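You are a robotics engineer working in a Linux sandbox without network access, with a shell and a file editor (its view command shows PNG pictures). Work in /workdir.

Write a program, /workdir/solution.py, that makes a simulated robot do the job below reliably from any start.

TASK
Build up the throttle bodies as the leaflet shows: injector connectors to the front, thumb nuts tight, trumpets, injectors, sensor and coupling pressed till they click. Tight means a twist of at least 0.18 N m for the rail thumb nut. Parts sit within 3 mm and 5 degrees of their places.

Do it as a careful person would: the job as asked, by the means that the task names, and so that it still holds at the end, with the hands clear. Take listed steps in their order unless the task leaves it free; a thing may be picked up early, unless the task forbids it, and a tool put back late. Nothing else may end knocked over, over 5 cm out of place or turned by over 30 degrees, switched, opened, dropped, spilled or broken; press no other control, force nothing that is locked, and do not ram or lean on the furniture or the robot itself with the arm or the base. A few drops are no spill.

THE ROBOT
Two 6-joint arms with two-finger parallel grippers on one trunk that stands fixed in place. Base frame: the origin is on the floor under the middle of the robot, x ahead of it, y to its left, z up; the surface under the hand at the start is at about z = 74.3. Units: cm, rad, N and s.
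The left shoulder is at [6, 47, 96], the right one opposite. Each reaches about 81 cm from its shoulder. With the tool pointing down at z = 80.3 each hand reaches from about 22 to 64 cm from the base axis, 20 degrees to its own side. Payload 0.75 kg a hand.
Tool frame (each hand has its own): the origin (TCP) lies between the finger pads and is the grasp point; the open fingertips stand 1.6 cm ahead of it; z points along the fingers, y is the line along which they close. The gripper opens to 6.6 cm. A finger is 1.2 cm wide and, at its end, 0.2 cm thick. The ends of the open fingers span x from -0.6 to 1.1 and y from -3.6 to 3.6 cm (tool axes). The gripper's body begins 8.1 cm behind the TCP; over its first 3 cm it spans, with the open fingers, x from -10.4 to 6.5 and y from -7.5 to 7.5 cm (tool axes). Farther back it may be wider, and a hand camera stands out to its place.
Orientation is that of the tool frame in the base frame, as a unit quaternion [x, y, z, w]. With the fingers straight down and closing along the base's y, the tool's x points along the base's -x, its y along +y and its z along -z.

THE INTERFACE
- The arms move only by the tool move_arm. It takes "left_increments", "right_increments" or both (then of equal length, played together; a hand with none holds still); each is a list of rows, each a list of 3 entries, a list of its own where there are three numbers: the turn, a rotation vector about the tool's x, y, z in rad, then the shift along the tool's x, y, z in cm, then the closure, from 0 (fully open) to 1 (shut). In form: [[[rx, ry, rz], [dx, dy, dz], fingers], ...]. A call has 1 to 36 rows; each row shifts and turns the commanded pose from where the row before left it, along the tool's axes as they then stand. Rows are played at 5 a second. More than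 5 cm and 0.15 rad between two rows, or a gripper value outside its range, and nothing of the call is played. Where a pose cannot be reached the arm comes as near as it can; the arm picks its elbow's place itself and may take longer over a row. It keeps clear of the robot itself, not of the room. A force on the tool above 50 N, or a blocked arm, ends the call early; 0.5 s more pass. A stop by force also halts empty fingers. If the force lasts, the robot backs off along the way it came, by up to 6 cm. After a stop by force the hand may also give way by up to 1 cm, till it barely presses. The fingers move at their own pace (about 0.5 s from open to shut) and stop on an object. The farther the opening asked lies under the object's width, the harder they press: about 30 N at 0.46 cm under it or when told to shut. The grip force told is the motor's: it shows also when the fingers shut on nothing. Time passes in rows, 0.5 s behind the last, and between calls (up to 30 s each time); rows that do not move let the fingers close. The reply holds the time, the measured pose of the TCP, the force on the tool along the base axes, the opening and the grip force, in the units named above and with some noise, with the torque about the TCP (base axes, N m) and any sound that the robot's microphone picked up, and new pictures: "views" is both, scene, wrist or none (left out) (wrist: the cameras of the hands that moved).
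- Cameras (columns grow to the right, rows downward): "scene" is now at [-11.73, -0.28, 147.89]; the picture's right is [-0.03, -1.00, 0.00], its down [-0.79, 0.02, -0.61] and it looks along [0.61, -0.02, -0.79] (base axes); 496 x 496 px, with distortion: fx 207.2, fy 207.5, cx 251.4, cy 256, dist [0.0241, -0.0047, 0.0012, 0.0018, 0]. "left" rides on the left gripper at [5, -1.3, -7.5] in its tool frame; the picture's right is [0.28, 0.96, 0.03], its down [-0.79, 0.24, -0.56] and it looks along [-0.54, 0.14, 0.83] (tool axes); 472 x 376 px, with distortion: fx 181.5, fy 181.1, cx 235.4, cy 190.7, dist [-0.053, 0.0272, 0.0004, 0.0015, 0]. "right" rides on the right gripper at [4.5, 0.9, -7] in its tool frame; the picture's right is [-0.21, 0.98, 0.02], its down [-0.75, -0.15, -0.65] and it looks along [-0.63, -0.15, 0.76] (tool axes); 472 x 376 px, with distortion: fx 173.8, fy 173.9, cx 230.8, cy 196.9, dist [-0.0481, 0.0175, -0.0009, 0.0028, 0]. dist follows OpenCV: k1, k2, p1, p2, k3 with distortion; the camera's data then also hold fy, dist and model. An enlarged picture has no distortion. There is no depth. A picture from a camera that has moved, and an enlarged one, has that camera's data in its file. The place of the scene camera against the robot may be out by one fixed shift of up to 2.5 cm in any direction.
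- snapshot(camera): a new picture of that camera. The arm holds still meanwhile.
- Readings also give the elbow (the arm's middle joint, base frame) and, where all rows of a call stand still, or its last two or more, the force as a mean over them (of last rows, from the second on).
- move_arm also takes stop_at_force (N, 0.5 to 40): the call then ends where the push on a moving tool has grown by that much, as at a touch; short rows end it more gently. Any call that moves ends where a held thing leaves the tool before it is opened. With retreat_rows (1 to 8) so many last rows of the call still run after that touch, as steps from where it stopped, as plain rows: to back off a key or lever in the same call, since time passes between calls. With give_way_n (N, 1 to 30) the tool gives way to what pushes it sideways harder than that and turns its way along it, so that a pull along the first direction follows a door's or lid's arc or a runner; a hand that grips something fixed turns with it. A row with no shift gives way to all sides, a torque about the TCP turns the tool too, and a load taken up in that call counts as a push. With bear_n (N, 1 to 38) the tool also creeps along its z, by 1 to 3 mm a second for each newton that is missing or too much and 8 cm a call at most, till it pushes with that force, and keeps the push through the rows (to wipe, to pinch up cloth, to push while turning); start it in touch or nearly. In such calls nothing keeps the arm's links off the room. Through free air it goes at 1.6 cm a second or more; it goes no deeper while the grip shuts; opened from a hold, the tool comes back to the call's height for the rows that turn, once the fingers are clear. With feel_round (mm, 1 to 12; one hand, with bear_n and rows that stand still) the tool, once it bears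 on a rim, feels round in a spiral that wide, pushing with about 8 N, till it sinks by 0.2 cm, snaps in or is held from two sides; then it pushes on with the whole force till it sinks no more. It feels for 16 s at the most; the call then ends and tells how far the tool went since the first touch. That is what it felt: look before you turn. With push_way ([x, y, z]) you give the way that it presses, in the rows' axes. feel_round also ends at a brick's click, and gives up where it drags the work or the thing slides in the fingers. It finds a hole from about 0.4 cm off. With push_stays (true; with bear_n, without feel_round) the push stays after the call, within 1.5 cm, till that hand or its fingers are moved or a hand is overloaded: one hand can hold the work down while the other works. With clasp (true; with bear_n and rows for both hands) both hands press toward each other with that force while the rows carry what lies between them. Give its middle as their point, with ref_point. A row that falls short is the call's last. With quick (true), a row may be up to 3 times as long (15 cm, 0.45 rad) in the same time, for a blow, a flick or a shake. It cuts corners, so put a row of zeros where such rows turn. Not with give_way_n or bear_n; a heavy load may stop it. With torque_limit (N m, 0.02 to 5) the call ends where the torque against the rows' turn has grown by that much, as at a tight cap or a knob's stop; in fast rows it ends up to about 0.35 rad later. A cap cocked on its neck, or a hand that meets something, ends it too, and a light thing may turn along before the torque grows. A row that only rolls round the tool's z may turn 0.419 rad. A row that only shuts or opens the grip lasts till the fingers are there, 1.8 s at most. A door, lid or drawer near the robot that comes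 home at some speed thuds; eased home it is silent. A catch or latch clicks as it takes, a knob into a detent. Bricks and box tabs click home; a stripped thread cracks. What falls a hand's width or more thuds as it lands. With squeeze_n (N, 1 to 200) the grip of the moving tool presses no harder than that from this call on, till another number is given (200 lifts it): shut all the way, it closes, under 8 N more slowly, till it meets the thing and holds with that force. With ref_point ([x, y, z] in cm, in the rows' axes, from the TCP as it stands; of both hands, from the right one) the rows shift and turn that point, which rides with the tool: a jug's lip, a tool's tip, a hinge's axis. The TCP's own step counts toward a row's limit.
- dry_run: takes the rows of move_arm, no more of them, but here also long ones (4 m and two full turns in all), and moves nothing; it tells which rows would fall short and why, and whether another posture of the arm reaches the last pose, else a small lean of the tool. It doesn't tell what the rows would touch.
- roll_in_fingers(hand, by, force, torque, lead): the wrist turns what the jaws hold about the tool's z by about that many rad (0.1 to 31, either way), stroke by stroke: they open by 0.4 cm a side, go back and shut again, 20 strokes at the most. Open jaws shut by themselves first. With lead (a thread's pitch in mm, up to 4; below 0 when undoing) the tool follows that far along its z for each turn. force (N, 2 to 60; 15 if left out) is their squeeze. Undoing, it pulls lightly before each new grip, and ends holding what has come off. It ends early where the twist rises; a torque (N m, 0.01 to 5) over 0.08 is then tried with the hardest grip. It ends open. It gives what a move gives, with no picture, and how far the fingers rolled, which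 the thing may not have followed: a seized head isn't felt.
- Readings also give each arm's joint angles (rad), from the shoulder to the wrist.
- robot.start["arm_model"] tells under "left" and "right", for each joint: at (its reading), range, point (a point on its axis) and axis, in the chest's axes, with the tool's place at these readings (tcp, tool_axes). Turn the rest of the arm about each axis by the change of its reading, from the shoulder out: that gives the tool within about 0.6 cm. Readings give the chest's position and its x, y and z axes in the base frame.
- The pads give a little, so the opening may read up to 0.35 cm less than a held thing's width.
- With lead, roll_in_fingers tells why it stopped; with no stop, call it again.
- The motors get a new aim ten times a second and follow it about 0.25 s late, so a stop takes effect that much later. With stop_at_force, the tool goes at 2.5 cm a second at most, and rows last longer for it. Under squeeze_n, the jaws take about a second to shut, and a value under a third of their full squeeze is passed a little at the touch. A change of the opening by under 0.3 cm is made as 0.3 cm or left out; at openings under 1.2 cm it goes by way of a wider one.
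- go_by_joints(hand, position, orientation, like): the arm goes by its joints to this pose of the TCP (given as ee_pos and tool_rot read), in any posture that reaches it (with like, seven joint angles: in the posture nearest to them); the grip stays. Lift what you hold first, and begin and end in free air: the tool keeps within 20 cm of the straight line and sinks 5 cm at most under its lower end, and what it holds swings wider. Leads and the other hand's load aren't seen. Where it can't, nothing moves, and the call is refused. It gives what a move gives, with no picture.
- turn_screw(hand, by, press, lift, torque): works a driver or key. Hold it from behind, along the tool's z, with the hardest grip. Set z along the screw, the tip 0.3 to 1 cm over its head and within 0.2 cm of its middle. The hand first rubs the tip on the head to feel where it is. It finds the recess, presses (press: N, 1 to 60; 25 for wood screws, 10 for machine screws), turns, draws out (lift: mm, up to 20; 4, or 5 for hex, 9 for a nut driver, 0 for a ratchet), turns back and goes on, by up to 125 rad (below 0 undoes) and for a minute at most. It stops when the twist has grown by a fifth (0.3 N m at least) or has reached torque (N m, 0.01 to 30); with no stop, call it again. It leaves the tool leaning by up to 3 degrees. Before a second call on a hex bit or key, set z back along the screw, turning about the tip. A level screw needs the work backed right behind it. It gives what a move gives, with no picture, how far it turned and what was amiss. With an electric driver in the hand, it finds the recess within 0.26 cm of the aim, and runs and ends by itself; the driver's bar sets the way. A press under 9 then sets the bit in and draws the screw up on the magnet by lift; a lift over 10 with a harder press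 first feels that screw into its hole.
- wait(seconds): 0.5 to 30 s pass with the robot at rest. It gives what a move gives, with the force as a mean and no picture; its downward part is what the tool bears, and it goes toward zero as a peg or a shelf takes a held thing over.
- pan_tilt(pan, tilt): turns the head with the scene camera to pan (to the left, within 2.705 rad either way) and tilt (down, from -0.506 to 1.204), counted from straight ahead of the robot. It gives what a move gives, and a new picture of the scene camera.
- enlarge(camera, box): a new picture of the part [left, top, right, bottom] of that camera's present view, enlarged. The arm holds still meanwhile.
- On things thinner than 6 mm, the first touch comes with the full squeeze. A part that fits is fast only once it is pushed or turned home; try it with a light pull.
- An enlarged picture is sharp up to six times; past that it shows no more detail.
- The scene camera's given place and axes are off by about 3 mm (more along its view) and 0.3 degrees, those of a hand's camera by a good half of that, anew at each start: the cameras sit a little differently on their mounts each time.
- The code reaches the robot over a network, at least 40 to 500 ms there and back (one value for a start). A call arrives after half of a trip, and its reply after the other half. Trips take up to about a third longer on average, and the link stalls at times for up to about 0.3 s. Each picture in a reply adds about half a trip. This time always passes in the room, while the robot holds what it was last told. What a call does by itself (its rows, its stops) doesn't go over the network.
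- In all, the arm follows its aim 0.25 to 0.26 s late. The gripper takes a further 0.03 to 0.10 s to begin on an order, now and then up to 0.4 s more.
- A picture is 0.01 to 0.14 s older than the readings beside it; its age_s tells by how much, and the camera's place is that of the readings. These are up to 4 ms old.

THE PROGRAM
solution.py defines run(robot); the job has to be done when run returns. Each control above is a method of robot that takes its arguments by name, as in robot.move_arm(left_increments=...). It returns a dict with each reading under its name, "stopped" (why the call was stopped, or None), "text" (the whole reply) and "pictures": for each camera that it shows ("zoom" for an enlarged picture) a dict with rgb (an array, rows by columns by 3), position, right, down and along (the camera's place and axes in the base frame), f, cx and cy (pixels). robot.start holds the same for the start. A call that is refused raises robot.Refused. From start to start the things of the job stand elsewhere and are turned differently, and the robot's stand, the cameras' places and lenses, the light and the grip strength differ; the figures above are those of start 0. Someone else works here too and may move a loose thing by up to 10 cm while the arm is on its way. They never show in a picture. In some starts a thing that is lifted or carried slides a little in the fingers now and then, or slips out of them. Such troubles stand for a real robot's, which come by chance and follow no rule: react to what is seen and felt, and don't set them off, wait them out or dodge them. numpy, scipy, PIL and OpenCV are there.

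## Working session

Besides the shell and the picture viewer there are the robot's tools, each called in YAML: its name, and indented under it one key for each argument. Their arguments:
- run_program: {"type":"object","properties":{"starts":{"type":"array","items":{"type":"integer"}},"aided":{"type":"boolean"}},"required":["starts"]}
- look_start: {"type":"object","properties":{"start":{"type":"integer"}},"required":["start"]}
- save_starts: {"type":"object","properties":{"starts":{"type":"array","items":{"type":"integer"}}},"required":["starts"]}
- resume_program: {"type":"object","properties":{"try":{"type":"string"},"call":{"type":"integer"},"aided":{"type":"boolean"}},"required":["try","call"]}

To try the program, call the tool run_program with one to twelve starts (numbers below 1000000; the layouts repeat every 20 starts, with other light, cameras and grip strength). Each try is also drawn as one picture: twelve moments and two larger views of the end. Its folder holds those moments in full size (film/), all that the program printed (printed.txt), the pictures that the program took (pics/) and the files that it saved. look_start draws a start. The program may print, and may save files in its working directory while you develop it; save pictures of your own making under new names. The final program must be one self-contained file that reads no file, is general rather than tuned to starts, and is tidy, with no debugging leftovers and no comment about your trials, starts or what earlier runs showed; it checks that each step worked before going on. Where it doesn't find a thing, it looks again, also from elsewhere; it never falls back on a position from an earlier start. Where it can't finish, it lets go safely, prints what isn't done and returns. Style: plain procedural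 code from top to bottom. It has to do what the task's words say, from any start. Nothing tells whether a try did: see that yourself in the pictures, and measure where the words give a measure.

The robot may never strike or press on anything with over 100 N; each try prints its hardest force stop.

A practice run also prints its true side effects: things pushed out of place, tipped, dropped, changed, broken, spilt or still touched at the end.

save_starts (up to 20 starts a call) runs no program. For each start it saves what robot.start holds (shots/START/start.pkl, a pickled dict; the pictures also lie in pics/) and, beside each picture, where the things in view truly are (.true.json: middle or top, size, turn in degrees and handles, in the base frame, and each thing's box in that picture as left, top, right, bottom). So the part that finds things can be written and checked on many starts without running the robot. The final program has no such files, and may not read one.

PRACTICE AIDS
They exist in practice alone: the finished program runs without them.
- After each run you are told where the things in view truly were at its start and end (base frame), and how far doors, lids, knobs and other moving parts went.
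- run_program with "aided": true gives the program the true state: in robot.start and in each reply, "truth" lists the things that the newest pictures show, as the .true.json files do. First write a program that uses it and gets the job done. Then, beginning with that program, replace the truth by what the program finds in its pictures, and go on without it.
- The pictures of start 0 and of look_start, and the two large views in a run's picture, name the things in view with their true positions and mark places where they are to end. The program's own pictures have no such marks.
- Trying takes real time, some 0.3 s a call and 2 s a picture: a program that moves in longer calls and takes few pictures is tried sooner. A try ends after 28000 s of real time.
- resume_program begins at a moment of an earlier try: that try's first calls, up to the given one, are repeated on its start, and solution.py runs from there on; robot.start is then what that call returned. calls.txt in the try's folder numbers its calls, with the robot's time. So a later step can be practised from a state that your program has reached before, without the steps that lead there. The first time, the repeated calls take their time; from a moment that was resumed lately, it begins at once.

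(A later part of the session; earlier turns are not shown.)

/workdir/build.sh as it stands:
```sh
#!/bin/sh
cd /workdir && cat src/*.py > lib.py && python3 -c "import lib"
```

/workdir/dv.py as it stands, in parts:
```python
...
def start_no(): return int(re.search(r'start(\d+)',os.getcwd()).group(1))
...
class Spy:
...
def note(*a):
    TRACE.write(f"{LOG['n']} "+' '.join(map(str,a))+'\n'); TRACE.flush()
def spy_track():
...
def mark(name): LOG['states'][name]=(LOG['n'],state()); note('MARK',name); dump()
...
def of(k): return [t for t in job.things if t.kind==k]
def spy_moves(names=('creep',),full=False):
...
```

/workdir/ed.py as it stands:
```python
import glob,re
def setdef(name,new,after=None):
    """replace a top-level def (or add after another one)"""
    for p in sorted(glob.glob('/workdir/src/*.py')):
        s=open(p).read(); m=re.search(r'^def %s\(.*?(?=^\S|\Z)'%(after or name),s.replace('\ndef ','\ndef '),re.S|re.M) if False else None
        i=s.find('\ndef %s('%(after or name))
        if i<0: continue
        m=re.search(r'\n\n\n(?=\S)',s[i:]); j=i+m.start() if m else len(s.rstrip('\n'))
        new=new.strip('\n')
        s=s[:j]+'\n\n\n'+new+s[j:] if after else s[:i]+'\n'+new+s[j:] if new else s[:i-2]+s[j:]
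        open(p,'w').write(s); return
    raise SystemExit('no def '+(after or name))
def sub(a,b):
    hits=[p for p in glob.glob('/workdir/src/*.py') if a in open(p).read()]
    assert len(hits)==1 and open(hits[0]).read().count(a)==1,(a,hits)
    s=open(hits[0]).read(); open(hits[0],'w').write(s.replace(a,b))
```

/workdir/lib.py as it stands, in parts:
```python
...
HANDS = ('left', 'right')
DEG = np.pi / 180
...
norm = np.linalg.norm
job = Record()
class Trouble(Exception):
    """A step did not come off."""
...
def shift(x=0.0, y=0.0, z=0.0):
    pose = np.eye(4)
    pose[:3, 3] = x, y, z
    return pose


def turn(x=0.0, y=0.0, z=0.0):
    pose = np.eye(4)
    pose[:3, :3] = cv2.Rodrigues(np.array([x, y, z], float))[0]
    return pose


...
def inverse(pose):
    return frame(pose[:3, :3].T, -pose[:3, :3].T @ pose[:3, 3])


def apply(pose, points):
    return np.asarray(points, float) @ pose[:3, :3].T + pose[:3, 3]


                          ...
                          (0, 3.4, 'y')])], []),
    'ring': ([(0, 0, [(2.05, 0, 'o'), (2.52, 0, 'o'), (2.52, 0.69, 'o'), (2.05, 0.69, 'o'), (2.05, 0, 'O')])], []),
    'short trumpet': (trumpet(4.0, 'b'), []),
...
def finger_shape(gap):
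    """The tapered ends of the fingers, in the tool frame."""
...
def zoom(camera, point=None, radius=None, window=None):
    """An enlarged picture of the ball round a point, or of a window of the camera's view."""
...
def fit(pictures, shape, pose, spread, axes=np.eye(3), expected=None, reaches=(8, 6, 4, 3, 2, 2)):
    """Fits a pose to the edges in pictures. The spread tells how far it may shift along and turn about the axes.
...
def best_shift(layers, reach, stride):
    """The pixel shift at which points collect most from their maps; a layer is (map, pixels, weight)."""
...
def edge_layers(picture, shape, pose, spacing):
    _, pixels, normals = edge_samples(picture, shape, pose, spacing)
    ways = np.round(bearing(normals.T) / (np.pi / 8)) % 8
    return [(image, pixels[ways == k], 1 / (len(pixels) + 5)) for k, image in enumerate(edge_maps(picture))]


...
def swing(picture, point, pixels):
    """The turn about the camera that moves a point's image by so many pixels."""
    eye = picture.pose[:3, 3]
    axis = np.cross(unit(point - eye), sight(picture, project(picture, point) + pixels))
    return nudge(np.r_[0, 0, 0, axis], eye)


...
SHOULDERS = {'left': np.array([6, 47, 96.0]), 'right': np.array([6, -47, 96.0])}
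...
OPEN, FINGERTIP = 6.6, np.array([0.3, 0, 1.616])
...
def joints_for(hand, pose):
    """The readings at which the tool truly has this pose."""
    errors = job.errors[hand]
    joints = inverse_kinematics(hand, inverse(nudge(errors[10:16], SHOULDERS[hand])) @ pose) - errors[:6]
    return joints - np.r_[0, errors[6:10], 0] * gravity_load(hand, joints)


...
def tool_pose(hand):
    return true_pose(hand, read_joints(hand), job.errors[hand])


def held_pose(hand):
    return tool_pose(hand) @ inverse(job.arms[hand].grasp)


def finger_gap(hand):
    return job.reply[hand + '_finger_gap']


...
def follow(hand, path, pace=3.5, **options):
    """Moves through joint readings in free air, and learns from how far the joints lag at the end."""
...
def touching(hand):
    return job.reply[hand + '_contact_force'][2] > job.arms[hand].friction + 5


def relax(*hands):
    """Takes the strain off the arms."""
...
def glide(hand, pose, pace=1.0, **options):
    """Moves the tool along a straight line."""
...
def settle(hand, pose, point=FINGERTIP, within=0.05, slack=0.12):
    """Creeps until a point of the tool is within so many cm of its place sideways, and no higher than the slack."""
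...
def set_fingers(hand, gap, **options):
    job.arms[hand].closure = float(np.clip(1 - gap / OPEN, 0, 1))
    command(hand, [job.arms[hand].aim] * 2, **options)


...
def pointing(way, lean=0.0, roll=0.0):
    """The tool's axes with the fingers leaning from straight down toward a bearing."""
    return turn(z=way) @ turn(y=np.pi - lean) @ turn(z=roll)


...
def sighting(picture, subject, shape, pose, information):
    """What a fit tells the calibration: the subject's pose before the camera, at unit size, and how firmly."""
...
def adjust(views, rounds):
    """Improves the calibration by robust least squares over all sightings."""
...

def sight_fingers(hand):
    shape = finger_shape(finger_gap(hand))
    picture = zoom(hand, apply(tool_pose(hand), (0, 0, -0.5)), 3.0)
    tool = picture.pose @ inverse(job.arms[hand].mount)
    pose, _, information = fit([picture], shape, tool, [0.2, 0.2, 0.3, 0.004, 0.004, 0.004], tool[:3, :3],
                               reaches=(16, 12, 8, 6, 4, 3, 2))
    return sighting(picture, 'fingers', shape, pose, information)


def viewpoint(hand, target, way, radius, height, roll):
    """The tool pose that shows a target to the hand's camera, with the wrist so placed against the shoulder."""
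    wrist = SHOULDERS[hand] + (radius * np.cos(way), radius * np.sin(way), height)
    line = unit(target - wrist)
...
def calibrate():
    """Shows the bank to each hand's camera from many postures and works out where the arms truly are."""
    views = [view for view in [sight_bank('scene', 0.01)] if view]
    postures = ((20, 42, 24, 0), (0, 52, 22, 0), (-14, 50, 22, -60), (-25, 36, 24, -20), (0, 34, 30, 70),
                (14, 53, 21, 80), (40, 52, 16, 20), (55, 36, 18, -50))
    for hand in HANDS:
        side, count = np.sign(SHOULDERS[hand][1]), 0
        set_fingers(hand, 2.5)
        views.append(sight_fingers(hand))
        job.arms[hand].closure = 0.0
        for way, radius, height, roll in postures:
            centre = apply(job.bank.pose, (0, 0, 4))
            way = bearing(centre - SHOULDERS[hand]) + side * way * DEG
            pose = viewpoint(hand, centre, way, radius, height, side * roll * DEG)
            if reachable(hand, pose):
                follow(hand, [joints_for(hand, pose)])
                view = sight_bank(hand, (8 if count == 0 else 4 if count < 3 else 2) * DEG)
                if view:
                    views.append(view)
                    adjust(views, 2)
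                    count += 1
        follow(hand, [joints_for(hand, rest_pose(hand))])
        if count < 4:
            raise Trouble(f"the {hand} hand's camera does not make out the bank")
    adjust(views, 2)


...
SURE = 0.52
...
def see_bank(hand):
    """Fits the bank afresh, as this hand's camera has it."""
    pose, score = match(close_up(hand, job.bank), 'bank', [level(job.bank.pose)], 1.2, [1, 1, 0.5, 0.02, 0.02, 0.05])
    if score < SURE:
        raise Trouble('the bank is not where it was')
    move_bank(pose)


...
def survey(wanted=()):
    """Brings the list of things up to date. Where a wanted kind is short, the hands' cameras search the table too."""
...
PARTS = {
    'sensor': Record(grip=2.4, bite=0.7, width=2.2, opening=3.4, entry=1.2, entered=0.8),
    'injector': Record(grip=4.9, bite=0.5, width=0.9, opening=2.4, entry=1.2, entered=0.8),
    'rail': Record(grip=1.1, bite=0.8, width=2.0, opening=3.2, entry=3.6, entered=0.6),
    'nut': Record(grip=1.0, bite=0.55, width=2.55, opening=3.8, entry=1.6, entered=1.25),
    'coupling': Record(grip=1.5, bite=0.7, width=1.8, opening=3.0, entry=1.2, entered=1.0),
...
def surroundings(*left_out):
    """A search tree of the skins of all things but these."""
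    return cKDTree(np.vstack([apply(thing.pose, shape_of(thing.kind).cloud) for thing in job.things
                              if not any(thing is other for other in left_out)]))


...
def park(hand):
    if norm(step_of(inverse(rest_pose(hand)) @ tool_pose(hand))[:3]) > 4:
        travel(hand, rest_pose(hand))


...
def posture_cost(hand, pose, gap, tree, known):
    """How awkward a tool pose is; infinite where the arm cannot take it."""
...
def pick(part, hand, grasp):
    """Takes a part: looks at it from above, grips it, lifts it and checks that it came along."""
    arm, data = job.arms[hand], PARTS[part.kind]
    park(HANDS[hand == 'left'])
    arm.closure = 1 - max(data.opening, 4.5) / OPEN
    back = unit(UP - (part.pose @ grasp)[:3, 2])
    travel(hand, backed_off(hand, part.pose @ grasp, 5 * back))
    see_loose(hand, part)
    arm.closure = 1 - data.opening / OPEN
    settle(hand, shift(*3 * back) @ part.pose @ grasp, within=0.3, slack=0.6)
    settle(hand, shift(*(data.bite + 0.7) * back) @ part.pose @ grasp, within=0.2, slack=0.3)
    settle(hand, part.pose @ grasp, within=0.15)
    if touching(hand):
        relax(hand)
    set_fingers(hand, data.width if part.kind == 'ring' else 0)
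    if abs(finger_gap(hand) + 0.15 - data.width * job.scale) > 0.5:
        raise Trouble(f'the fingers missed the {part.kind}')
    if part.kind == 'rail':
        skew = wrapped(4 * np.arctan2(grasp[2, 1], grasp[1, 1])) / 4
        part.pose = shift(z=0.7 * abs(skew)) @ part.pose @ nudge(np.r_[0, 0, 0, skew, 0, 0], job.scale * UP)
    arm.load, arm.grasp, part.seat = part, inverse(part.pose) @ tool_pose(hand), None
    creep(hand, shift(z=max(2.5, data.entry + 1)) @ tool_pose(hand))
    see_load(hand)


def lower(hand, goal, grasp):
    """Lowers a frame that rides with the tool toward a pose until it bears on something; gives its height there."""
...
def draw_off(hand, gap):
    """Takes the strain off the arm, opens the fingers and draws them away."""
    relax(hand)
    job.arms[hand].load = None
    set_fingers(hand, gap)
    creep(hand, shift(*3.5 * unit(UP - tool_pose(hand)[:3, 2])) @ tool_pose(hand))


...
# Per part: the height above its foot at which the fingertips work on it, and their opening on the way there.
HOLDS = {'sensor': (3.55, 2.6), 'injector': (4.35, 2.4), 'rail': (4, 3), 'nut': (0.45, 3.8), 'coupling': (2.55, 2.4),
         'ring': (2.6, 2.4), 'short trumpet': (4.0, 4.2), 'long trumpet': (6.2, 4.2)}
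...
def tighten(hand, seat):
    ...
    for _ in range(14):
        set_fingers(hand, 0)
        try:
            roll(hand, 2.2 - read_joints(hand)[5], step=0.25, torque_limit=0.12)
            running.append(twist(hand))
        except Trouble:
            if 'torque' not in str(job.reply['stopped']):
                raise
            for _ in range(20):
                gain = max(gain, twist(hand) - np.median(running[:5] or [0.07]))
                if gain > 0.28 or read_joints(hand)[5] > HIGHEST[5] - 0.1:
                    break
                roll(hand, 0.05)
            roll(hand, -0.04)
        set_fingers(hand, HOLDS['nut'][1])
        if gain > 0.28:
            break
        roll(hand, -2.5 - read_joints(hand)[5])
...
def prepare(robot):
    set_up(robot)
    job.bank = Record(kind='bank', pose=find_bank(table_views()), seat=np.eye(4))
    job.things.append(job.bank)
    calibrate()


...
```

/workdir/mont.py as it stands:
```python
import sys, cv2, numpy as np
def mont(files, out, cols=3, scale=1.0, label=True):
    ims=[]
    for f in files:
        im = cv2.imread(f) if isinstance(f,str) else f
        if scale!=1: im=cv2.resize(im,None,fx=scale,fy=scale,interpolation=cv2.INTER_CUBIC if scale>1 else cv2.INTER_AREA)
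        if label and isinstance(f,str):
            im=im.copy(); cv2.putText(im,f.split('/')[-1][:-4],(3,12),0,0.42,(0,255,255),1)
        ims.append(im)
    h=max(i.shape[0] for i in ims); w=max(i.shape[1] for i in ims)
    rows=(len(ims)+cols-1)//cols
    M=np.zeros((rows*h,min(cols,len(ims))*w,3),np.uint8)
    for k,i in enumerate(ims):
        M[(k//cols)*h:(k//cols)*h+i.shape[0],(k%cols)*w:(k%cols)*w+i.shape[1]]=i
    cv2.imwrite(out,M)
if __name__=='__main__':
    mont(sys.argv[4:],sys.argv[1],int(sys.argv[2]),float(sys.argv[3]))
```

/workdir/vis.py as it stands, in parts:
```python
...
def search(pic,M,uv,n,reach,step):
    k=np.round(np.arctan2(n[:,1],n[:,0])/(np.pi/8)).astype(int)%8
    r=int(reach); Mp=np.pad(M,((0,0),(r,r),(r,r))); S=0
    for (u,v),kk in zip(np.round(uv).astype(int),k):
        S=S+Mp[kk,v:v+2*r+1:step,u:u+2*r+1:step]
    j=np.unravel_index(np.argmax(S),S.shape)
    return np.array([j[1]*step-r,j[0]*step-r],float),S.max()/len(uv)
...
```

View /workdir/tmp/a.png

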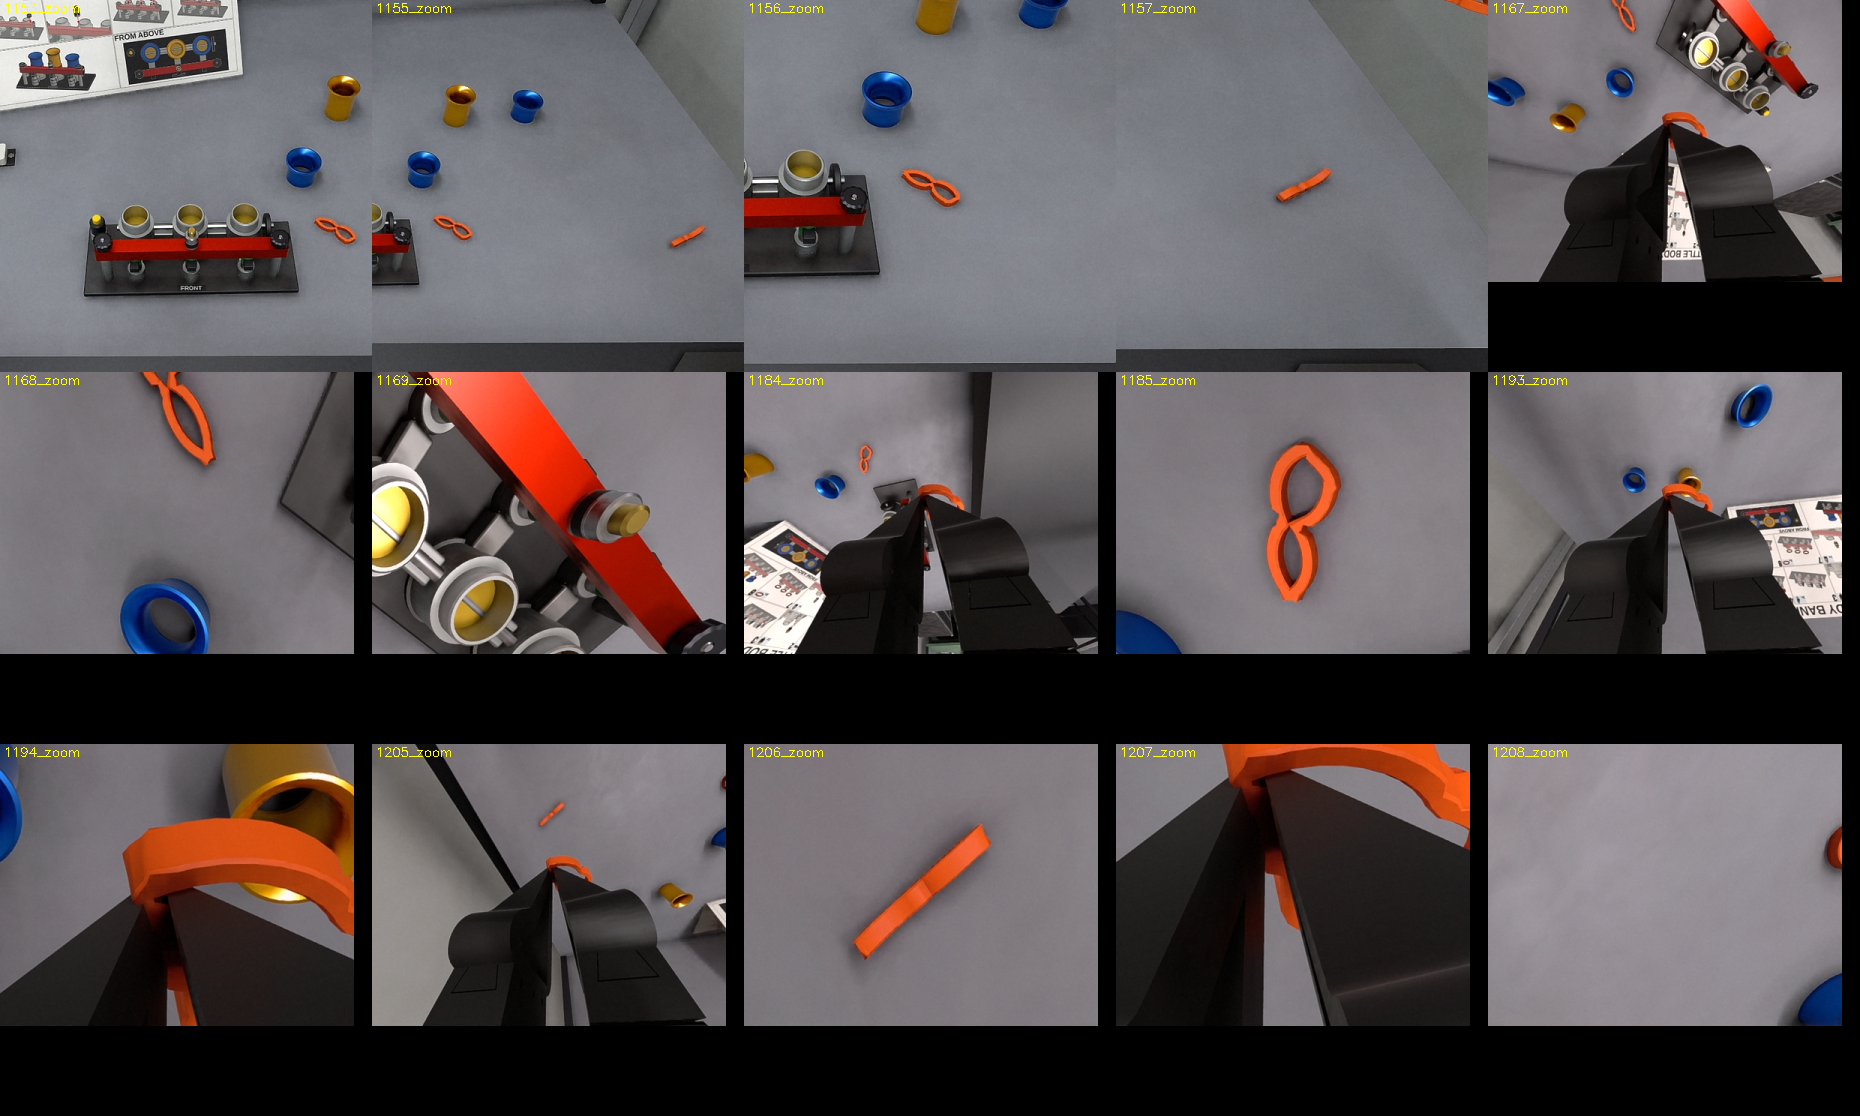

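```bash
cd /workdir && cp -r src old/src_ctx4 && cat > e1.py <<'E'
from ed import *
setdef('sight_fingers','''
def sight_fingers(hand):
    """Finds the open fingers in their own camera, which tells how that truly sits on the hand."""
    shape = finger_shape(finger_gap(hand))
    picture = zoom(hand, apply(tool_pose(hand), FINGERTIP), 3.8)
    tool = picture.pose @ inverse(job.arms[hand].mount)
    tips = apply(tool, FINGERTIP)
    pixels, _ = best_shift(edge_layers(picture, shape, tool, 3), 0.07 * picture.f, 1)
    pose, found, information = fit([picture], shape, shift(*apply(swing(picture, tips, pixels), tips) - tips) @ tool,
                                   [0.2, 0.2, 0.4, 0.003, 0.003, 0.003], tool[:3, :3], tool)
    return sighting(picture, 'fingers', shape, pose, information) if found > 0.45 else None
''')
sub('''        side, count = np.sign(SHOULDERS[hand][1]), 0
        set_fingers(hand, 2.5)
        views.append(sight_fingers(hand))
        job.arms[hand].closure = 0.0
''','''        side, count, fingers = np.sign(SHOULDERS[hand][1]), 0, []
''')
sub('''                follow(hand, [joints_for(hand, pose)])
                view = sight_bank''','''                follow(hand, [joints_for(hand, pose)])
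                if len(fingers) < 3:
                    fingers += filter(None, [sight_fingers(hand)])
                view = sight_bank''')
sub('''            raise Trouble(f"the {hand} hand's camera does not make out the bank")
    adjust(views, 2)''','''            raise Trouble(f"the {hand} hand's camera does not make out the bank")
        views += fingers
        adjust(views, 3)''')
sub("'ring': ([(0, 0, [(2.05, 0, 'o'), (2.52, 0, 'o'), (2.52, 0.69, 'o'), (2.05, 0.69, 'o'), (2.05, 0, 'O')])], []),",
    "'ring': ([(0, 0, [(2.03, 0, 'o'), (2.48, 0, 'o'), (2.48, 0.69, 'o'), (2.03, 0.69, 'o'), (2.03, 0, 'O')])], []),")
sub("'nut': (0.45, 3.8)","'nut': (0.9, 3.8)")
sub("for _ in range(20):\n                gain","for _ in range(12):\n                gain")
sub("""    if score < SURE:
        raise Trouble('the bank is not where it was')""","""    if score < SURE - 0.14:
        raise Trouble('the bank is not where it was')""")
sub("""    settle(hand, part.pose @ grasp, within=0.15)
    if touching(hand):
        relax(hand)
    set_fingers(hand, data.width if part.kind == 'ring' else 0)
""","""    settle(hand, part.pose @ grasp, within=0.15)
    if part.kind == 'ring':
        lower(hand, part.pose, grasp)
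        relax(hand)
        set_fingers(hand, data.width + 0.45)
    elif touching(hand):
        relax(hand)
    set_fingers(hand, data.width if part.kind == 'ring' else 0)
""")
E
python3 e1.py && ./build.sh && cat > solution.py <<'E'
from dv import *
def run(robot):
    spy_track(); spy_moves(); robot=Spy(robot); lib.prepare(robot); mark('-2')
    print([job.errors[h][16:19] for h in HANDS], job.scale)
    robot.snapshot(camera='scene'); T=[t for t in robot.truth if 'seal' in t['name']]
    lib.survey()
    leans=(0,16) if start_no()%2 else (8,32)
    n=0
    for gap in ((0.55,0.45,0.35) if start_no()%2 else (0.5,0.42,0.32)):
      for lean in leans:
        for off in (0,45):
            PARTS['ring'].width=gap; best=None
            for r in of('ring'):
                t=min(T,key=lambda t:norm(np.array(t['centre'][:2])-r.pose[:2,3])); yaw=t.get('yaw',0)*DEG
                P=shift(*r.pose[:3,3]); tree=surroundings(r)
                for q in range(4):
                  for side in(1,-1):
                    g=turn(z=yaw+(off+90*q)*DEG)@shift(0,side*2.26*job.scale,.15+.5*np.sin(lean*DEG))@pointing(0,lean*DEG)@shift(*-FINGERTIP)
                    c=posture_cost('right',P@g,1.8,tree,{})
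                    if c<np.inf and(best is None or c<best[0]): best=(c,r,P,g,t)
            if best is None: print('none',gap,lean,off); continue
            c,r,P,g,t=best; r.pose=P
            note('TRIAL',gap,lean,off,t.get('yaw'))
            try: lib.pick(r,'right',g)
            except Trouble as e: note('PRINT',e)
            a=job.arms['right']
            if a.load:
                P=shift(*P[:2,3],job.table); 
                lib.glide('right',shift(z=-2.)@tool_pose('right'))
                lib.lower('right',shift(z=-.6)@tool_pose('right'),np.eye(4)); r.pose=shift(*held_pose('right')[:2,3],job.table); lib.draw_off('right',1.8)
            else:
                lib.set_fingers('right',2); lib.glide('right',shift(z=4)@tool_pose('right'))
    lib.park('right'); mark('end')
E
(for i in 1 2 3; do sleep 100; top -b -n1 | head -14; done > tmp/top.txt 2>&1 &)
```

```text
(no output)
```

run_program:
  starts: [103,104,115,116]
  aided: true

```text
start 103: the program crashed; ended at 0 s after 0 calls; force stops 0; side effects: none; picture: runs/031_start103/film.png
truly, at the start (base frame, cm): trumpet seal ring middle [31.4, 5.0, 73.8]; trumpet seal ring middle [29.3, -7.5, 73.8]; trumpet seal ring middle [66.0, -35.2, 73.8]; fuel rail middle [54.7, 35.8, 75.0], turned -111.0 degrees; short intake trumpet middle [52.4, -21.5, 75.4], turned -158.0 degrees; green injector middle [61.6, 36.0, 76.6], turned -96.0 degrees; long intake trumpet middle [48.9, -46.2, 76.4], turned 171.0 degrees; green injector middle [61.1, 31.4, 76.6], turned -96.0 degrees; short intake trumpet middle [49.9, -29.5, 75.4], turned 118.0 degrees; green injector middle [60.6, 26.9, 76.6], turned -96.0 degrees; air pressure sensor middle [62.7, 40.5, 76.0], turned -96.0 degrees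; fuel coupling middle [31.2, 19.0, 75.1], turned 30.0 degrees; rail thumb nut middle [45.0, 31.5, 74.2], turned 94.0 degrees; rail thumb nut middle [38.5, 34.0, 74.2], turned 69.0 degrees; throttle body bank middle [50.8, 3.6, 78.4], turned -85.0 degrees
truly, at the end (base frame, cm): trumpet seal ring middle [31.4, 5.0, 73.8]; trumpet seal ring middle [29.3, -7.5, 73.8]; trumpet seal ring middle [66.0, -35.2, 73.8]; fuel rail middle [54.7, 35.8, 75.0], turned -111.0 degrees; short intake trumpet middle [52.4, -21.5, 75.4], turned -158.0 degrees; green injector middle [61.6, 36.0, 76.6], turned -96.0 degrees; long intake trumpet middle [48.9, -46.2, 76.4], turned 171.0 degrees; green injector middle [61.1, 31.4, 76.6], turned -96.0 degrees; short intake trumpet middle [49.9, -29.5, 75.4], turned 118.0 degrees; green injector middle [60.6, 26.9, 76.6], turned -96.0 degrees; air pressure sensor middle [62.7, 40.5, 76.0], turned -96.0 degrees; fuel coupling middle [31.2, 19.0, 75.1], turned 30.0 degrees; rail thumb nut middle [45.0, 31.5, 74.2], turned 94.0 degrees; rail thumb nut middle [38.5, 34.0, 74.2], turned 69.0 degrees; throttle body bank middle [50.8, 3.6, 78.4], turned -85.0 degrees
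Traceback (most recent call last):
  File "solution.py", line 1, in <module>
    from dv import *
ModuleNotFoundError: No module named 'dv'

start 104: the program crashed; ended at 0 s after 0 calls; force stops 0; side effects: none; picture: runs/031_start104/film.png
truly, at the start (base frame, cm): trumpet seal ring middle [34.6, -5.9, 74.5]; trumpet seal ring middle [63.0, -24.9, 74.5]; trumpet seal ring middle [52.6, -43.3, 74.5]; fuel rail middle [68.9, 21.7, 75.7], turned 76.0 degrees; short intake trumpet middle [52.2, -28.6, 76.1], turned 15.0 degrees; green injector middle [57.0, 27.7, 77.3], turned -89.0 degrees; long intake trumpet middle [67.1, -32.7, 77.1], turned 94.0 degrees; green injector middle [57.1, 23.1, 77.3], turned -89.0 degrees; short intake trumpet middle [54.4, -35.1, 76.1], turned 75.0 degrees; green injector middle [57.2, 18.5, 77.3], turned -89.0 degrees; air pressure sensor middle [57.4, 32.3, 76.8], turned -89.0 degrees; fuel coupling middle [35.7, 6.0, 75.8], turned 136.0 degrees; rail thumb nut middle [35.0, 22.7, 74.9], turned 83.0 degrees; rail thumb nut middle [35.3, 28.4, 74.9], turned 99.0 degrees; throttle body bank middle [51.2, -6.0, 79.1], turned -44.0 degrees
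truly, at the end (base frame, cm): trumpet seal ring middle [34.6, -5.9, 74.5]; trumpet seal ring middle [63.0, -24.9, 74.5]; trumpet seal ring middle [52.6, -43.3, 74.5]; fuel rail middle [68.9, 21.7, 75.7], turned 76.0 degrees; short intake trumpet middle [52.2, -28.6, 76.1], turned 15.0 degrees; green injector middle [57.0, 27.7, 77.3], turned -89.0 degrees; long intake trumpet middle [67.1, -32.7, 77.1], turned 94.0 degrees; green injector middle [57.1, 23.1, 77.3], turned -89.0 degrees; short intake trumpet middle [54.4, -35.1, 76.1], turned 75.0 degrees; green injector middle [57.2, 18.5, 77.3], turned -89.0 degrees; air pressure sensor middle [57.4, 32.3, 76.8], turned -89.0 degrees; fuel coupling middle [35.7, 6.0, 75.8], turned 136.0 degrees; rail thumb nut middle [35.0, 22.7, 74.9], turned 83.0 degrees; rail thumb nut middle [35.3, 28.4, 74.9], turned 99.0 degrees; throttle body bank middle [51.2, -6.0, 79.1], turned -44.0 degrees
Traceback (most recent call last):
  File "solution.py", line 1, in <module>
    from dv import *
ModuleNotFoundError: No module named 'dv'

start 115: the program crashed; ended at 0 s after 0 calls; force stops 0; side effects: none; picture: runs/031_start115/film.png
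truly, at the start (base frame, cm): trumpet seal ring middle [30.8, -3.3, 74.6]; trumpet seal ring middle [54.2, -26.4, 74.6]; trumpet seal ring middle [52.7, -47.2, 74.6]; fuel rail middle [59.9, 11.9, 75.8], turned -80.0 degrees; short intake trumpet middle [65.6, -38.4, 76.1], turned 103.0 degrees; green injector middle [52.8, 37.8, 77.4], turned -84.0 degrees; long intake trumpet middle [64.6, -26.0, 77.2], turned 95.0 degrees; green injector middle [53.3, 33.4, 77.4], turned -84.0 degrees; short intake trumpet middle [50.7, -18.2, 76.1], turned 111.0 degrees; green injector middle [53.8, 28.9, 77.4], turned -84.0 degrees; air pressure sensor middle [52.9, 42.3, 76.8], turned -84.0 degrees; fuel coupling middle [33.0, 26.6, 75.9], turned 76.0 degrees; rail thumb nut middle [44.5, 28.3, 75.0], turned -133.0 degrees; rail thumb nut middle [33.0, 40.4, 75.0], turned 114.0 degrees; throttle body bank middle [49.3, 5.2, 79.1], turned -64.0 degrees
truly, at the end (base frame, cm): trumpet seal ring middle [30.8, -3.3, 74.6]; trumpet seal ring middle [54.2, -26.4, 74.6]; trumpet seal ring middle [52.7, -47.2, 74.6]; fuel rail middle [59.9, 11.9, 75.8], turned -80.0 degrees; short intake trumpet middle [65.6, -38.4, 76.1], turned 103.0 degrees; green injector middle [52.8, 37.8, 77.4], turned -84.0 degrees; long intake trumpet middle [64.6, -26.0, 77.2], turned 95.0 degrees; green injector middle [53.3, 33.4, 77.4], turned -84.0 degrees; short intake trumpet middle [50.7, -18.2, 76.1], turned 111.0 degrees; green injector middle [53.8, 28.9, 77.4], turned -84.0 degrees; air pressure sensor middle [52.9, 42.3, 76.8], turned -84.0 degrees; fuel coupling middle [33.0, 26.6, 75.9], turned 76.0 degrees; rail thumb nut middle [44.5, 28.3, 75.0], turned -133.0 degrees; rail thumb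 nut middle [33.0, 40.4, 75.0], turned 114.0 degrees; throttle body bank middle [49.3, 5.2, 79.1], turned -64.0 degrees
Traceback (most recent call last):
  File "solution.py", line 1, in <module>
    from dv import *
ModuleNotFoundError: No module named 'dv'

start 116: the program crashed; ended at 0 s after 0 calls; force stops 0; side effects: none; picture: runs/031_start116/film.png
truly, at the start (base frame, cm): trumpet seal ring middle [37.6, -25.0, 74.7]; trumpet seal ring middle [70.0, -24.6, 74.7]; trumpet seal ring middle [45.0, -19.9, 74.7]; fuel rail middle [41.1, 10.5, 75.9], turned -62.0 degrees; short intake trumpet middle [67.4, -14.7, 76.3], turned -75.0 degrees; green injector middle [64.4, 38.0, 77.6], turned -91.0 degrees; long intake trumpet middle [58.4, -32.4, 77.4], turned 117.0 degrees; green injector middle [64.3, 33.4, 77.6], turned -91.0 degrees; short intake trumpet middle [57.3, -22.1, 76.3], turned 120.0 degrees; green injector middle [64.3, 28.8, 77.6], turned -91.0 degrees; air pressure sensor middle [65.0, 42.6, 77.0], turned -91.0 degrees; fuel coupling middle [59.8, 28.9, 76.0], turned 120.0 degrees; rail thumb nut middle [56.6, 24.3, 75.1], turned 95.0 degrees; rail thumb nut middle [48.3, 33.0, 75.1], turned -132.0 degrees; throttle body bank middle [57.7, 5.4, 79.4], turned -60.0 degrees
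truly, at the end (base frame, cm): trumpet seal ring middle [37.6, -25.0, 74.7]; trumpet seal ring middle [70.0, -24.6, 74.7]; trumpet seal ring middle [45.0, -19.9, 74.7]; fuel rail middle [41.1, 10.5, 75.9], turned -62.0 degrees; short intake trumpet middle [67.4, -14.7, 76.3], turned -75.0 degrees; green injector middle [64.4, 38.0, 77.6], turned -91.0 degrees; long intake trumpet middle [58.4, -32.4, 77.4], turned 117.0 degrees; green injector middle [64.3, 33.4, 77.6], turned -91.0 degrees; short intake trumpet middle [57.3, -22.1, 76.3], turned 120.0 degrees; green injector middle [64.3, 28.8, 77.6], turned -91.0 degrees; air pressure sensor middle [65.0, 42.6, 77.0], turned -91.0 degrees; fuel coupling middle [59.8, 28.9, 76.0], turned 120.0 degrees; rail thumb nut middle [56.6, 24.3, 75.1], turned 95.0 degrees; rail thumb nut middle [48.3, 33.0, 75.1], turned -132.0 degrees; throttle body bank middle [57.7, 5.4, 79.4], turned -60.0 degrees
Traceback (most recent call last):
  File "solution.py", line 1, in <module>
    from dv import *
ModuleNotFoundError: No module named 'dv'
```

```bash
cd /workdir && sed -i "1i import sys; sys.path.insert(0,'/workdir')" solution.py && sed -i "s/for off in (0,45):/for off in ((0,45) if lean==leans[0] else (22,67)):/" solution.py
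```

```text
(no output)
```

run_program:
  starts: [103,104,115,116]
  aided: true

```text
start 103: the program ran to its end; ended at 575 s after 345 calls; force stops 0; side effects: none; picture: runs/032_start103/film.png
truly, at the start (base frame, cm): trumpet seal ring middle [31.4, 5.0, 73.8]; trumpet seal ring middle [29.3, -7.5, 73.8]; trumpet seal ring middle [66.0, -35.2, 73.8]; fuel rail middle [54.7, 35.8, 75.0], turned -111.0 degrees; short intake trumpet middle [52.4, -21.5, 75.4], turned -158.0 degrees; green injector middle [61.6, 36.0, 76.6], turned -96.0 degrees; long intake trumpet middle [48.9, -46.2, 76.4], turned 171.0 degrees; green injector middle [61.1, 31.4, 76.6], turned -96.0 degrees; short intake trumpet middle [49.9, -29.5, 75.4], turned 118.0 degrees; green injector middle [60.6, 26.9, 76.6], turned -96.0 degrees; air pressure sensor middle [62.7, 40.5, 76.0], turned -96.0 degrees; fuel coupling middle [31.2, 19.0, 75.1], turned 30.0 degrees; rail thumb nut middle [45.0, 31.5, 74.2], turned 94.0 degrees; rail thumb nut middle [38.5, 34.0, 74.2], turned 69.0 degrees; throttle body bank middle [50.8, 3.6, 78.4], turned -85.0 degrees
truly, at the end (base frame, cm): trumpet seal ring middle [33.3, 4.0, 73.8]; trumpet seal ring middle [28.9, -8.5, 73.8]; trumpet seal ring middle [40.9, -0.2, 73.8]; fuel rail middle [54.7, 35.8, 75.0], turned -111.0 degrees; short intake trumpet middle [52.4, -21.5, 75.4], turned -158.0 degrees; green injector middle [61.6, 36.0, 76.6], turned -96.0 degrees; long intake trumpet middle [48.9, -46.2, 76.4], turned 171.0 degrees; green injector middle [61.1, 31.4, 76.6], turned -96.0 degrees; short intake trumpet middle [49.9, -29.5, 75.4], turned 118.0 degrees; green injector middle [60.6, 26.9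, 76.6], turned -96.0 degrees; air pressure sensor middle [62.7, 40.5, 76.0], turned -96.0 degrees; fuel coupling middle [31.2, 19.0, 75.1], turned 30.0 degrees; rail thumb nut middle [45.0, 31.5, 74.2], turned 94.0 degrees; rail thumb nut middle [38.5, 34.0, 74.2], turned 69.0 degrees
[array([ 0.23,  0.12, -0.03]), array([-0.01, -0.22, -0.13])] 0.950693028003926

start 104: the program ran to its end; ended at 437 s after 242 calls; force stops 0; side effects: none; picture: runs/032_start104/film.png
truly, at the start (base frame, cm): trumpet seal ring middle [34.6, -5.9, 74.5]; trumpet seal ring middle [63.0, -24.9, 74.5]; trumpet seal ring middle [52.6, -43.3, 74.5]; fuel rail middle [68.9, 21.7, 75.7], turned 76.0 degrees; short intake trumpet middle [52.2, -28.6, 76.1], turned 15.0 degrees; green injector middle [57.0, 27.7, 77.3], turned -89.0 degrees; long intake trumpet middle [67.1, -32.7, 77.1], turned 94.0 degrees; green injector middle [57.1, 23.1, 77.3], turned -89.0 degrees; short intake trumpet middle [54.4, -35.1, 76.1], turned 75.0 degrees; green injector middle [57.2, 18.5, 77.3], turned -89.0 degrees; air pressure sensor middle [57.4, 32.3, 76.8], turned -89.0 degrees; fuel coupling middle [35.7, 6.0, 75.8], turned 136.0 degrees; rail thumb nut middle [35.0, 22.7, 74.9], turned 83.0 degrees; rail thumb nut middle [35.3, 28.4, 74.9], turned 99.0 degrees; throttle body bank middle [51.2, -6.0, 79.1], turned -44.0 degrees
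truly, at the end (base frame, cm): trumpet seal ring middle [32.1, -6.4, 74.5]; trumpet seal ring middle [64.8, -24.6, 74.5]; trumpet seal ring middle [51.7, -42.8, 74.5]; fuel rail middle [68.9, 21.7, 75.7], turned 76.0 degrees; short intake trumpet middle [52.2, -28.6, 76.1], turned 15.0 degrees; green injector middle [57.0, 27.7, 77.3], turned -89.0 degrees; long intake trumpet middle [67.1, -32.7, 77.1], turned 94.0 degrees; green injector middle [57.1, 23.1, 77.3], turned -89.0 degrees; short intake trumpet middle [54.4, -35.1, 76.1], turned 75.0 degrees; green injector middle [57.2, 18.5, 77.3], turned -89.0 degrees; air pressure sensor middle [57.4, 32.3, 76.8], turned -89.0 degrees; fuel coupling middle [35.7, 6.0, 75.8], turned 136.0 degrees; rail thumb nut middle [35.0, 22.7, 74.9], turned 83.0 degrees; rail thumb nut middle [35.3, 28.4, 74.9], turned 99.0 degrees
[array([ 0.  , -0.12, -0.16]), array([-0.28, -0.13,  0.42])] 0.9563696430312146
none 0.42 32 67
none 0.32 32 22
none 0.32 32 67

start 115: the program ran to its end; ended at 369 s after 252 calls; force stops 0; side effects: none; picture: runs/032_start115/film.png
truly, at the start (base frame, cm): trumpet seal ring middle [30.8, -3.3, 74.6]; trumpet seal ring middle [54.2, -26.4, 74.6]; trumpet seal ring middle [52.7, -47.2, 74.6]; fuel rail middle [59.9, 11.9, 75.8], turned -80.0 degrees; short intake trumpet middle [65.6, -38.4, 76.1], turned 103.0 degrees; green injector middle [52.8, 37.8, 77.4], turned -84.0 degrees; long intake trumpet middle [64.6, -26.0, 77.2], turned 95.0 degrees; green injector middle [53.3, 33.4, 77.4], turned -84.0 degrees; short intake trumpet middle [50.7, -18.2, 76.1], turned 111.0 degrees; green injector middle [53.8, 28.9, 77.4], turned -84.0 degrees; air pressure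 sensor middle [52.9, 42.3, 76.8], turned -84.0 degrees; fuel coupling middle [33.0, 26.6, 75.9], turned 76.0 degrees; rail thumb nut middle [44.5, 28.3, 75.0], turned -133.0 degrees; rail thumb nut middle [33.0, 40.4, 75.0], turned 114.0 degrees; throttle body bank middle [49.3, 5.2, 79.1], turned -64.0 degrees
truly, at the end (base frame, cm): trumpet seal ring middle [33.1, -4.1, 74.6]; trumpet seal ring middle [55.4, -26.3, 74.6]; trumpet seal ring middle [56.2, -31.7, 74.6]; fuel rail middle [59.9, 11.9, 75.8], turned -80.0 degrees; short intake trumpet middle [65.6, -38.4, 76.1], turned 103.0 degrees; green injector middle [52.8, 37.8, 77.4], turned -84.0 degrees; long intake trumpet middle [64.6, -26.0, 77.2], turned 95.0 degrees; green injector middle [53.3, 33.4, 77.4], turned -84.0 degrees; short intake trumpet middle [50.7, -18.2, 76.1], turned 111.0 degrees; green injector middle [53.8, 28.9, 77.4], turned -84.0 degrees; air pressure sensor middle [52.9, 42.3, 76.8], turned -84.0 degrees; fuel coupling middle [33.0, 26.6, 75.9], turned 76.0 degrees; rail thumb nut middle [44.5, 28.3, 75.0], turned -133.0 degrees; rail thumb nut middle [33.0, 40.4, 75.0], turned 114.0 degrees
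[array([ 0.11,  0.01, -0.18]), array([-0.07, -0.29, -0.08])] 0.940784581525889
none 0.35 16 67

start 116: the program ran to its end; ended at 461 s after 325 calls; force stops 0; side effects: none; picture: runs/032_start116/film.png
truly, at the start (base frame, cm): trumpet seal ring middle [37.6, -25.0, 74.7]; trumpet seal ring middle [70.0, -24.6, 74.7]; trumpet seal ring middle [45.0, -19.9, 74.7]; fuel rail middle [41.1, 10.5, 75.9], turned -62.0 degrees; short intake trumpet middle [67.4, -14.7, 76.3], turned -75.0 degrees; green injector middle [64.4, 38.0, 77.6], turned -91.0 degrees; long intake trumpet middle [58.4, -32.4, 77.4], turned 117.0 degrees; green injector middle [64.3, 33.4, 77.6], turned -91.0 degrees; short intake trumpet middle [57.3, -22.1, 76.3], turned 120.0 degrees; green injector middle [64.3, 28.8, 77.6], turned -91.0 degrees; air pressure sensor middle [65.0, 42.6, 77.0], turned -91.0 degrees; fuel coupling middle [59.8, 28.9, 76.0], turned 120.0 degrees; rail thumb nut middle [56.6, 24.3, 75.1], turned 95.0 degrees; rail thumb nut middle [48.3, 33.0, 75.1], turned -132.0 degrees; throttle body bank middle [57.7, 5.4, 79.4], turned -60.0 degrees
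truly, at the end (base frame, cm): trumpet seal ring middle [37.3, -24.9, 74.7]; trumpet seal ring middle [70.0, -24.6, 74.7]; trumpet seal ring middle [47.4, -24.9, 74.7]; fuel rail middle [41.1, 10.5, 75.9], turned -62.0 degrees; short intake trumpet middle [67.4, -14.7, 76.3], turned -75.0 degrees; green injector middle [64.4, 38.0, 77.6], turned -91.0 degrees; long intake trumpet middle [58.4, -32.4, 77.4], turned 117.0 degrees; green injector middle [64.3, 33.4, 77.6], turned -91.0 degrees; short intake trumpet middle [57.3, -22.1, 76.3], turned 120.0 degrees; green injector middle [64.3, 28.8, 77.6], turned -91.0 degrees; air pressure sensor middle [65.0, 42.6, 77.0], turned -91.0 degrees; fuel coupling middle [59.8, 28.9, 76.0], turned 120.0 degrees; rail thumb nut middle [56.6, 24.3, 75.1], turned 95.0 degrees; rail thumb nut middle [48.3, 33.0, 75.1], turned -132.0 degrees
[array([ 0.14, -0.02, -0.17]), array([ 0.04, -0.13, -0.23])] 0.9577237390622383
```

```bash
cd /workdir; sed -n '21,28p' tmp/top.txt | cut -c1-90; for s in 103 104 115 116; do stat -c %y runs/032_start$s/m00[56]*.pkl | head -1 | cut -c12-19; stat -c %y runs/032_start$s/trace.txt | cut -c12-19; done | tr '\n' ' '; cat > t41.py <<'E'
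import re,cv2,sys
from mont import mont
ims=[]
for s in sys.argv[1:]:
    run='runs/'+s; cur=None
    for l in open(run+'/trace.txt'):
        w=l.split()
        if w[1]=='TRIAL': cur=' '.join(w[2:5])
        elif 'see_loose' in l: zl=re.findall(r'-?\d+\.\d*',l)[2]; ql=w[-1]
        elif 'pick>set_fingers' in l: z=re.findall(r'-?\d+\.\d*',l)[2]; g=re.search(r'gap\S+ g\S+',l)[0]
        elif 'pick>creep' in l: g2=re.search(r'gap\S+ g\S+',l)[0]
        elif 'see_load' in l and cur:
            t=f'{s[-3:]} {cur} seen{zl} touch{z} {g} {g2} q{w[-1]}'; print(t)
            im=cv2.resize(cv2.imread(f'{run}/v{int(w[0]):04d}.jpg'),None,fx=.45,fy=.45,interpolation=cv2.INTER_AREA); cv2.putText(im,f'{s[-3:]} {cur} {g2[3:]}',(2,12),0,.42,(0,255,255)); ims.append(im); cur=None
mont(ims,'tmp/a.png',9)
E
rm -f tmp/a.png; python3 t41.py 032_start103 032_start115 032_start104 032_start116
```

```text
  PID USER      PR  NI    VIRT    RES    SHR S  %CPU  %MEM     TIME+ COMMAND
    1 root      10 -10   71008  17744   9960 S   0.0   0.4   0:54.91 process_a+
    2 root      20   0       0      0      0 S   0.0   0.0   0:00.00 kthreadd
    3 root      20   0       0      0      0 S   0.0   0.0   0:00.00 pool_work+
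    4 root       0 -20       0      0      0 I   0.0   0.0   0:00.00 kworker/R+
    5 root       0 -20       0      0      0 I   0.0   0.0   0:00.00 kworker/R+
    6 root       0 -20       0      0      0 I   0.0   0.0   0:00.00 kworker/R+
    7 root       0 -20       0      0      0 I   0.0   0.0   0:00.00 kworker/R+
16:14:25 16:24:07 16:14:19 16:20:29 16:14:07 16:19:31 16:14:04 16:21:47 103 0.55 0 0 seen0. touch-0.33 gap0.6 g0.1 gap0.6 g0.0 q0.37
103 0.55 0 45 seen-0.01 touch-0.35 gap0.63 g0.0 gap0.63 g0.0 q0.32
103 0.55 16 22 seen0.08 touch0.02 gap0.48 g0.0 gap0.48 g0.1 q0.26
103 0.55 16 67 seen-0.13 touch-0.24 gap0.54 g0.1 gap0.54 g0.1 q0.22
103 0.45 0 0 seen-0.04 touch-0.33 gap0.36 g0.0 gap0.36 g0.2 q0.62
103 0.45 0 45 seen-0.01 touch-0.33 gap0.39 g0.1 gap0.39 g0.2 q0.36
103 0.45 16 22 seen0.05 touch-0.02 gap0.36 g0.3 gap0.36 g0.4 q0.32
103 0.45 16 67 seen-0.12 touch-0.24 gap0.39 g0.0 gap0.39 g0.2 q0.21
103 0.35 0 0 seen-0.01 touch-0.34 gap0.42 g0.1 gap0.42 g0.0 q0.45
103 0.35 0 45 seen-0.03 touch-0.33 gap0.33 g0.2 gap0.33 g0.3 q0.49
103 0.35 16 22 seen0.09 touch0.09 gap0.39 g0.1 gap0.39 g0.4 q0.29
103 0.35 16 67 seen-0.13 touch-0.11 gap0.45 g1.1 gap0.42 g0.1 q0.2
115 0.55 0 0 seen-0.35 touch0.5 gap0.59 g0.1 gap0.59 g0.1 q0.66
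115 0.55 0 45 seen0.46 touch0.47 gap0.58 g0.0 gap0.58 g0.0 q0.48
115 0.55 16 22 seen0.33 touch0.49 gap0.52 g0.4 gap0.52 g0.0 q0.35
115 0.55 16 67 seen0.28 touch0.66 gap0.61 g0.1 gap0.61 g0.1 q0.17
115 0.45 0 0 seen0.51 touch0.5 gap0.4 g0.0 gap0.4 g0.0 q0.33
115 0.45 0 45 seen0.51 touch0.47 gap0.49 g0.1 gap0.49 g0.1 q0.21
115 0.45 16 22 seen0.29 touch0.49 gap0.43 g0.0 gap0.43 g0.1 q0.15
115 0.35 0 0 seen0.65 touch0.51 gap0.4 g0.0 gap0.4 g0.0 q0.34
104 0.5 8 0 seen0.25 touch0.15 gap0.44 g0.1 gap0.41 g0.1 q0.24
104 0.5 8 45 seen0.21 touch0.14 gap0.46 g0.0 gap0.44 g0.0 q0.17
104 0.5 32 22 seen-0.06 touch0.14 gap0.62 g1.1 gap0.57 g0.1 q0.09
104 0.42 8 0 seen0.02 touch-0.08 gap0.35 g0.0 gap0.35 g0.1 q0.29
104 0.42 8 45 seen-0.02 touch-0.04 gap0.46 g0.1 gap0.46 g0.1 q0.23
104 0.32 8 0 seen0.12 touch0.02 gap0.3 g0.0 gap0.3 g0.8 q0.55
104 0.32 8 45 seen0.09 touch0.04 gap0.39 g0.7 gap0.37 g0.0 q0.25
116 0.5 8 0 seen0.25 touch0.16 gap0.51 g0.0 gap0.51 g0.0 q0.17
116 0.5 8 45 seen0.27 touch0.19 gap0.54 g0.1 gap0.54 g0.0 q0.18
116 0.5 32 22 seen0.34 touch0.4 gap0.6 g2.6 gap0.51 g0.0 q0.12
116 0.5 32 67 seen0.34 touch0.45 gap0.42 g0.1 gap0.42 g0.3 q0.23
116 0.42 8 0 seen0.28 touch0.17 gap0.45 g0.1 gap0.45 g0.2 q0.32
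116 0.42 8 45 seen0.29 touch0.22 gap0.48 g0.0 gap0.39 g0.0 q0.33
116 0.42 32 22 seen0.24 touch0.43 gap0.36 g0.0 gap0.39 g0.1 q0.55
116 0.42 32 67 seen0.25 touch0.43 gap0.39 g0.1 gap0.39 g0.8 q0.31
116 0.32 8 0 seen0.27 touch0.15 gap0.42 g0.1 gap0.39 g0.0 q0.35
116 0.32 8 45 seen0.4 touch0.33 gap0.27 g0.5 gap0.27 g0.3 q0.79
116 0.32 32 22 seen0.25 touch0.39 gap0.33 g0.0 gap0.0 g20.7 q0.7
116 0.32 32 67 seen0.34 touch0.44 gap0.33 g0.0 gap0.33 g0.6 q0.44
```

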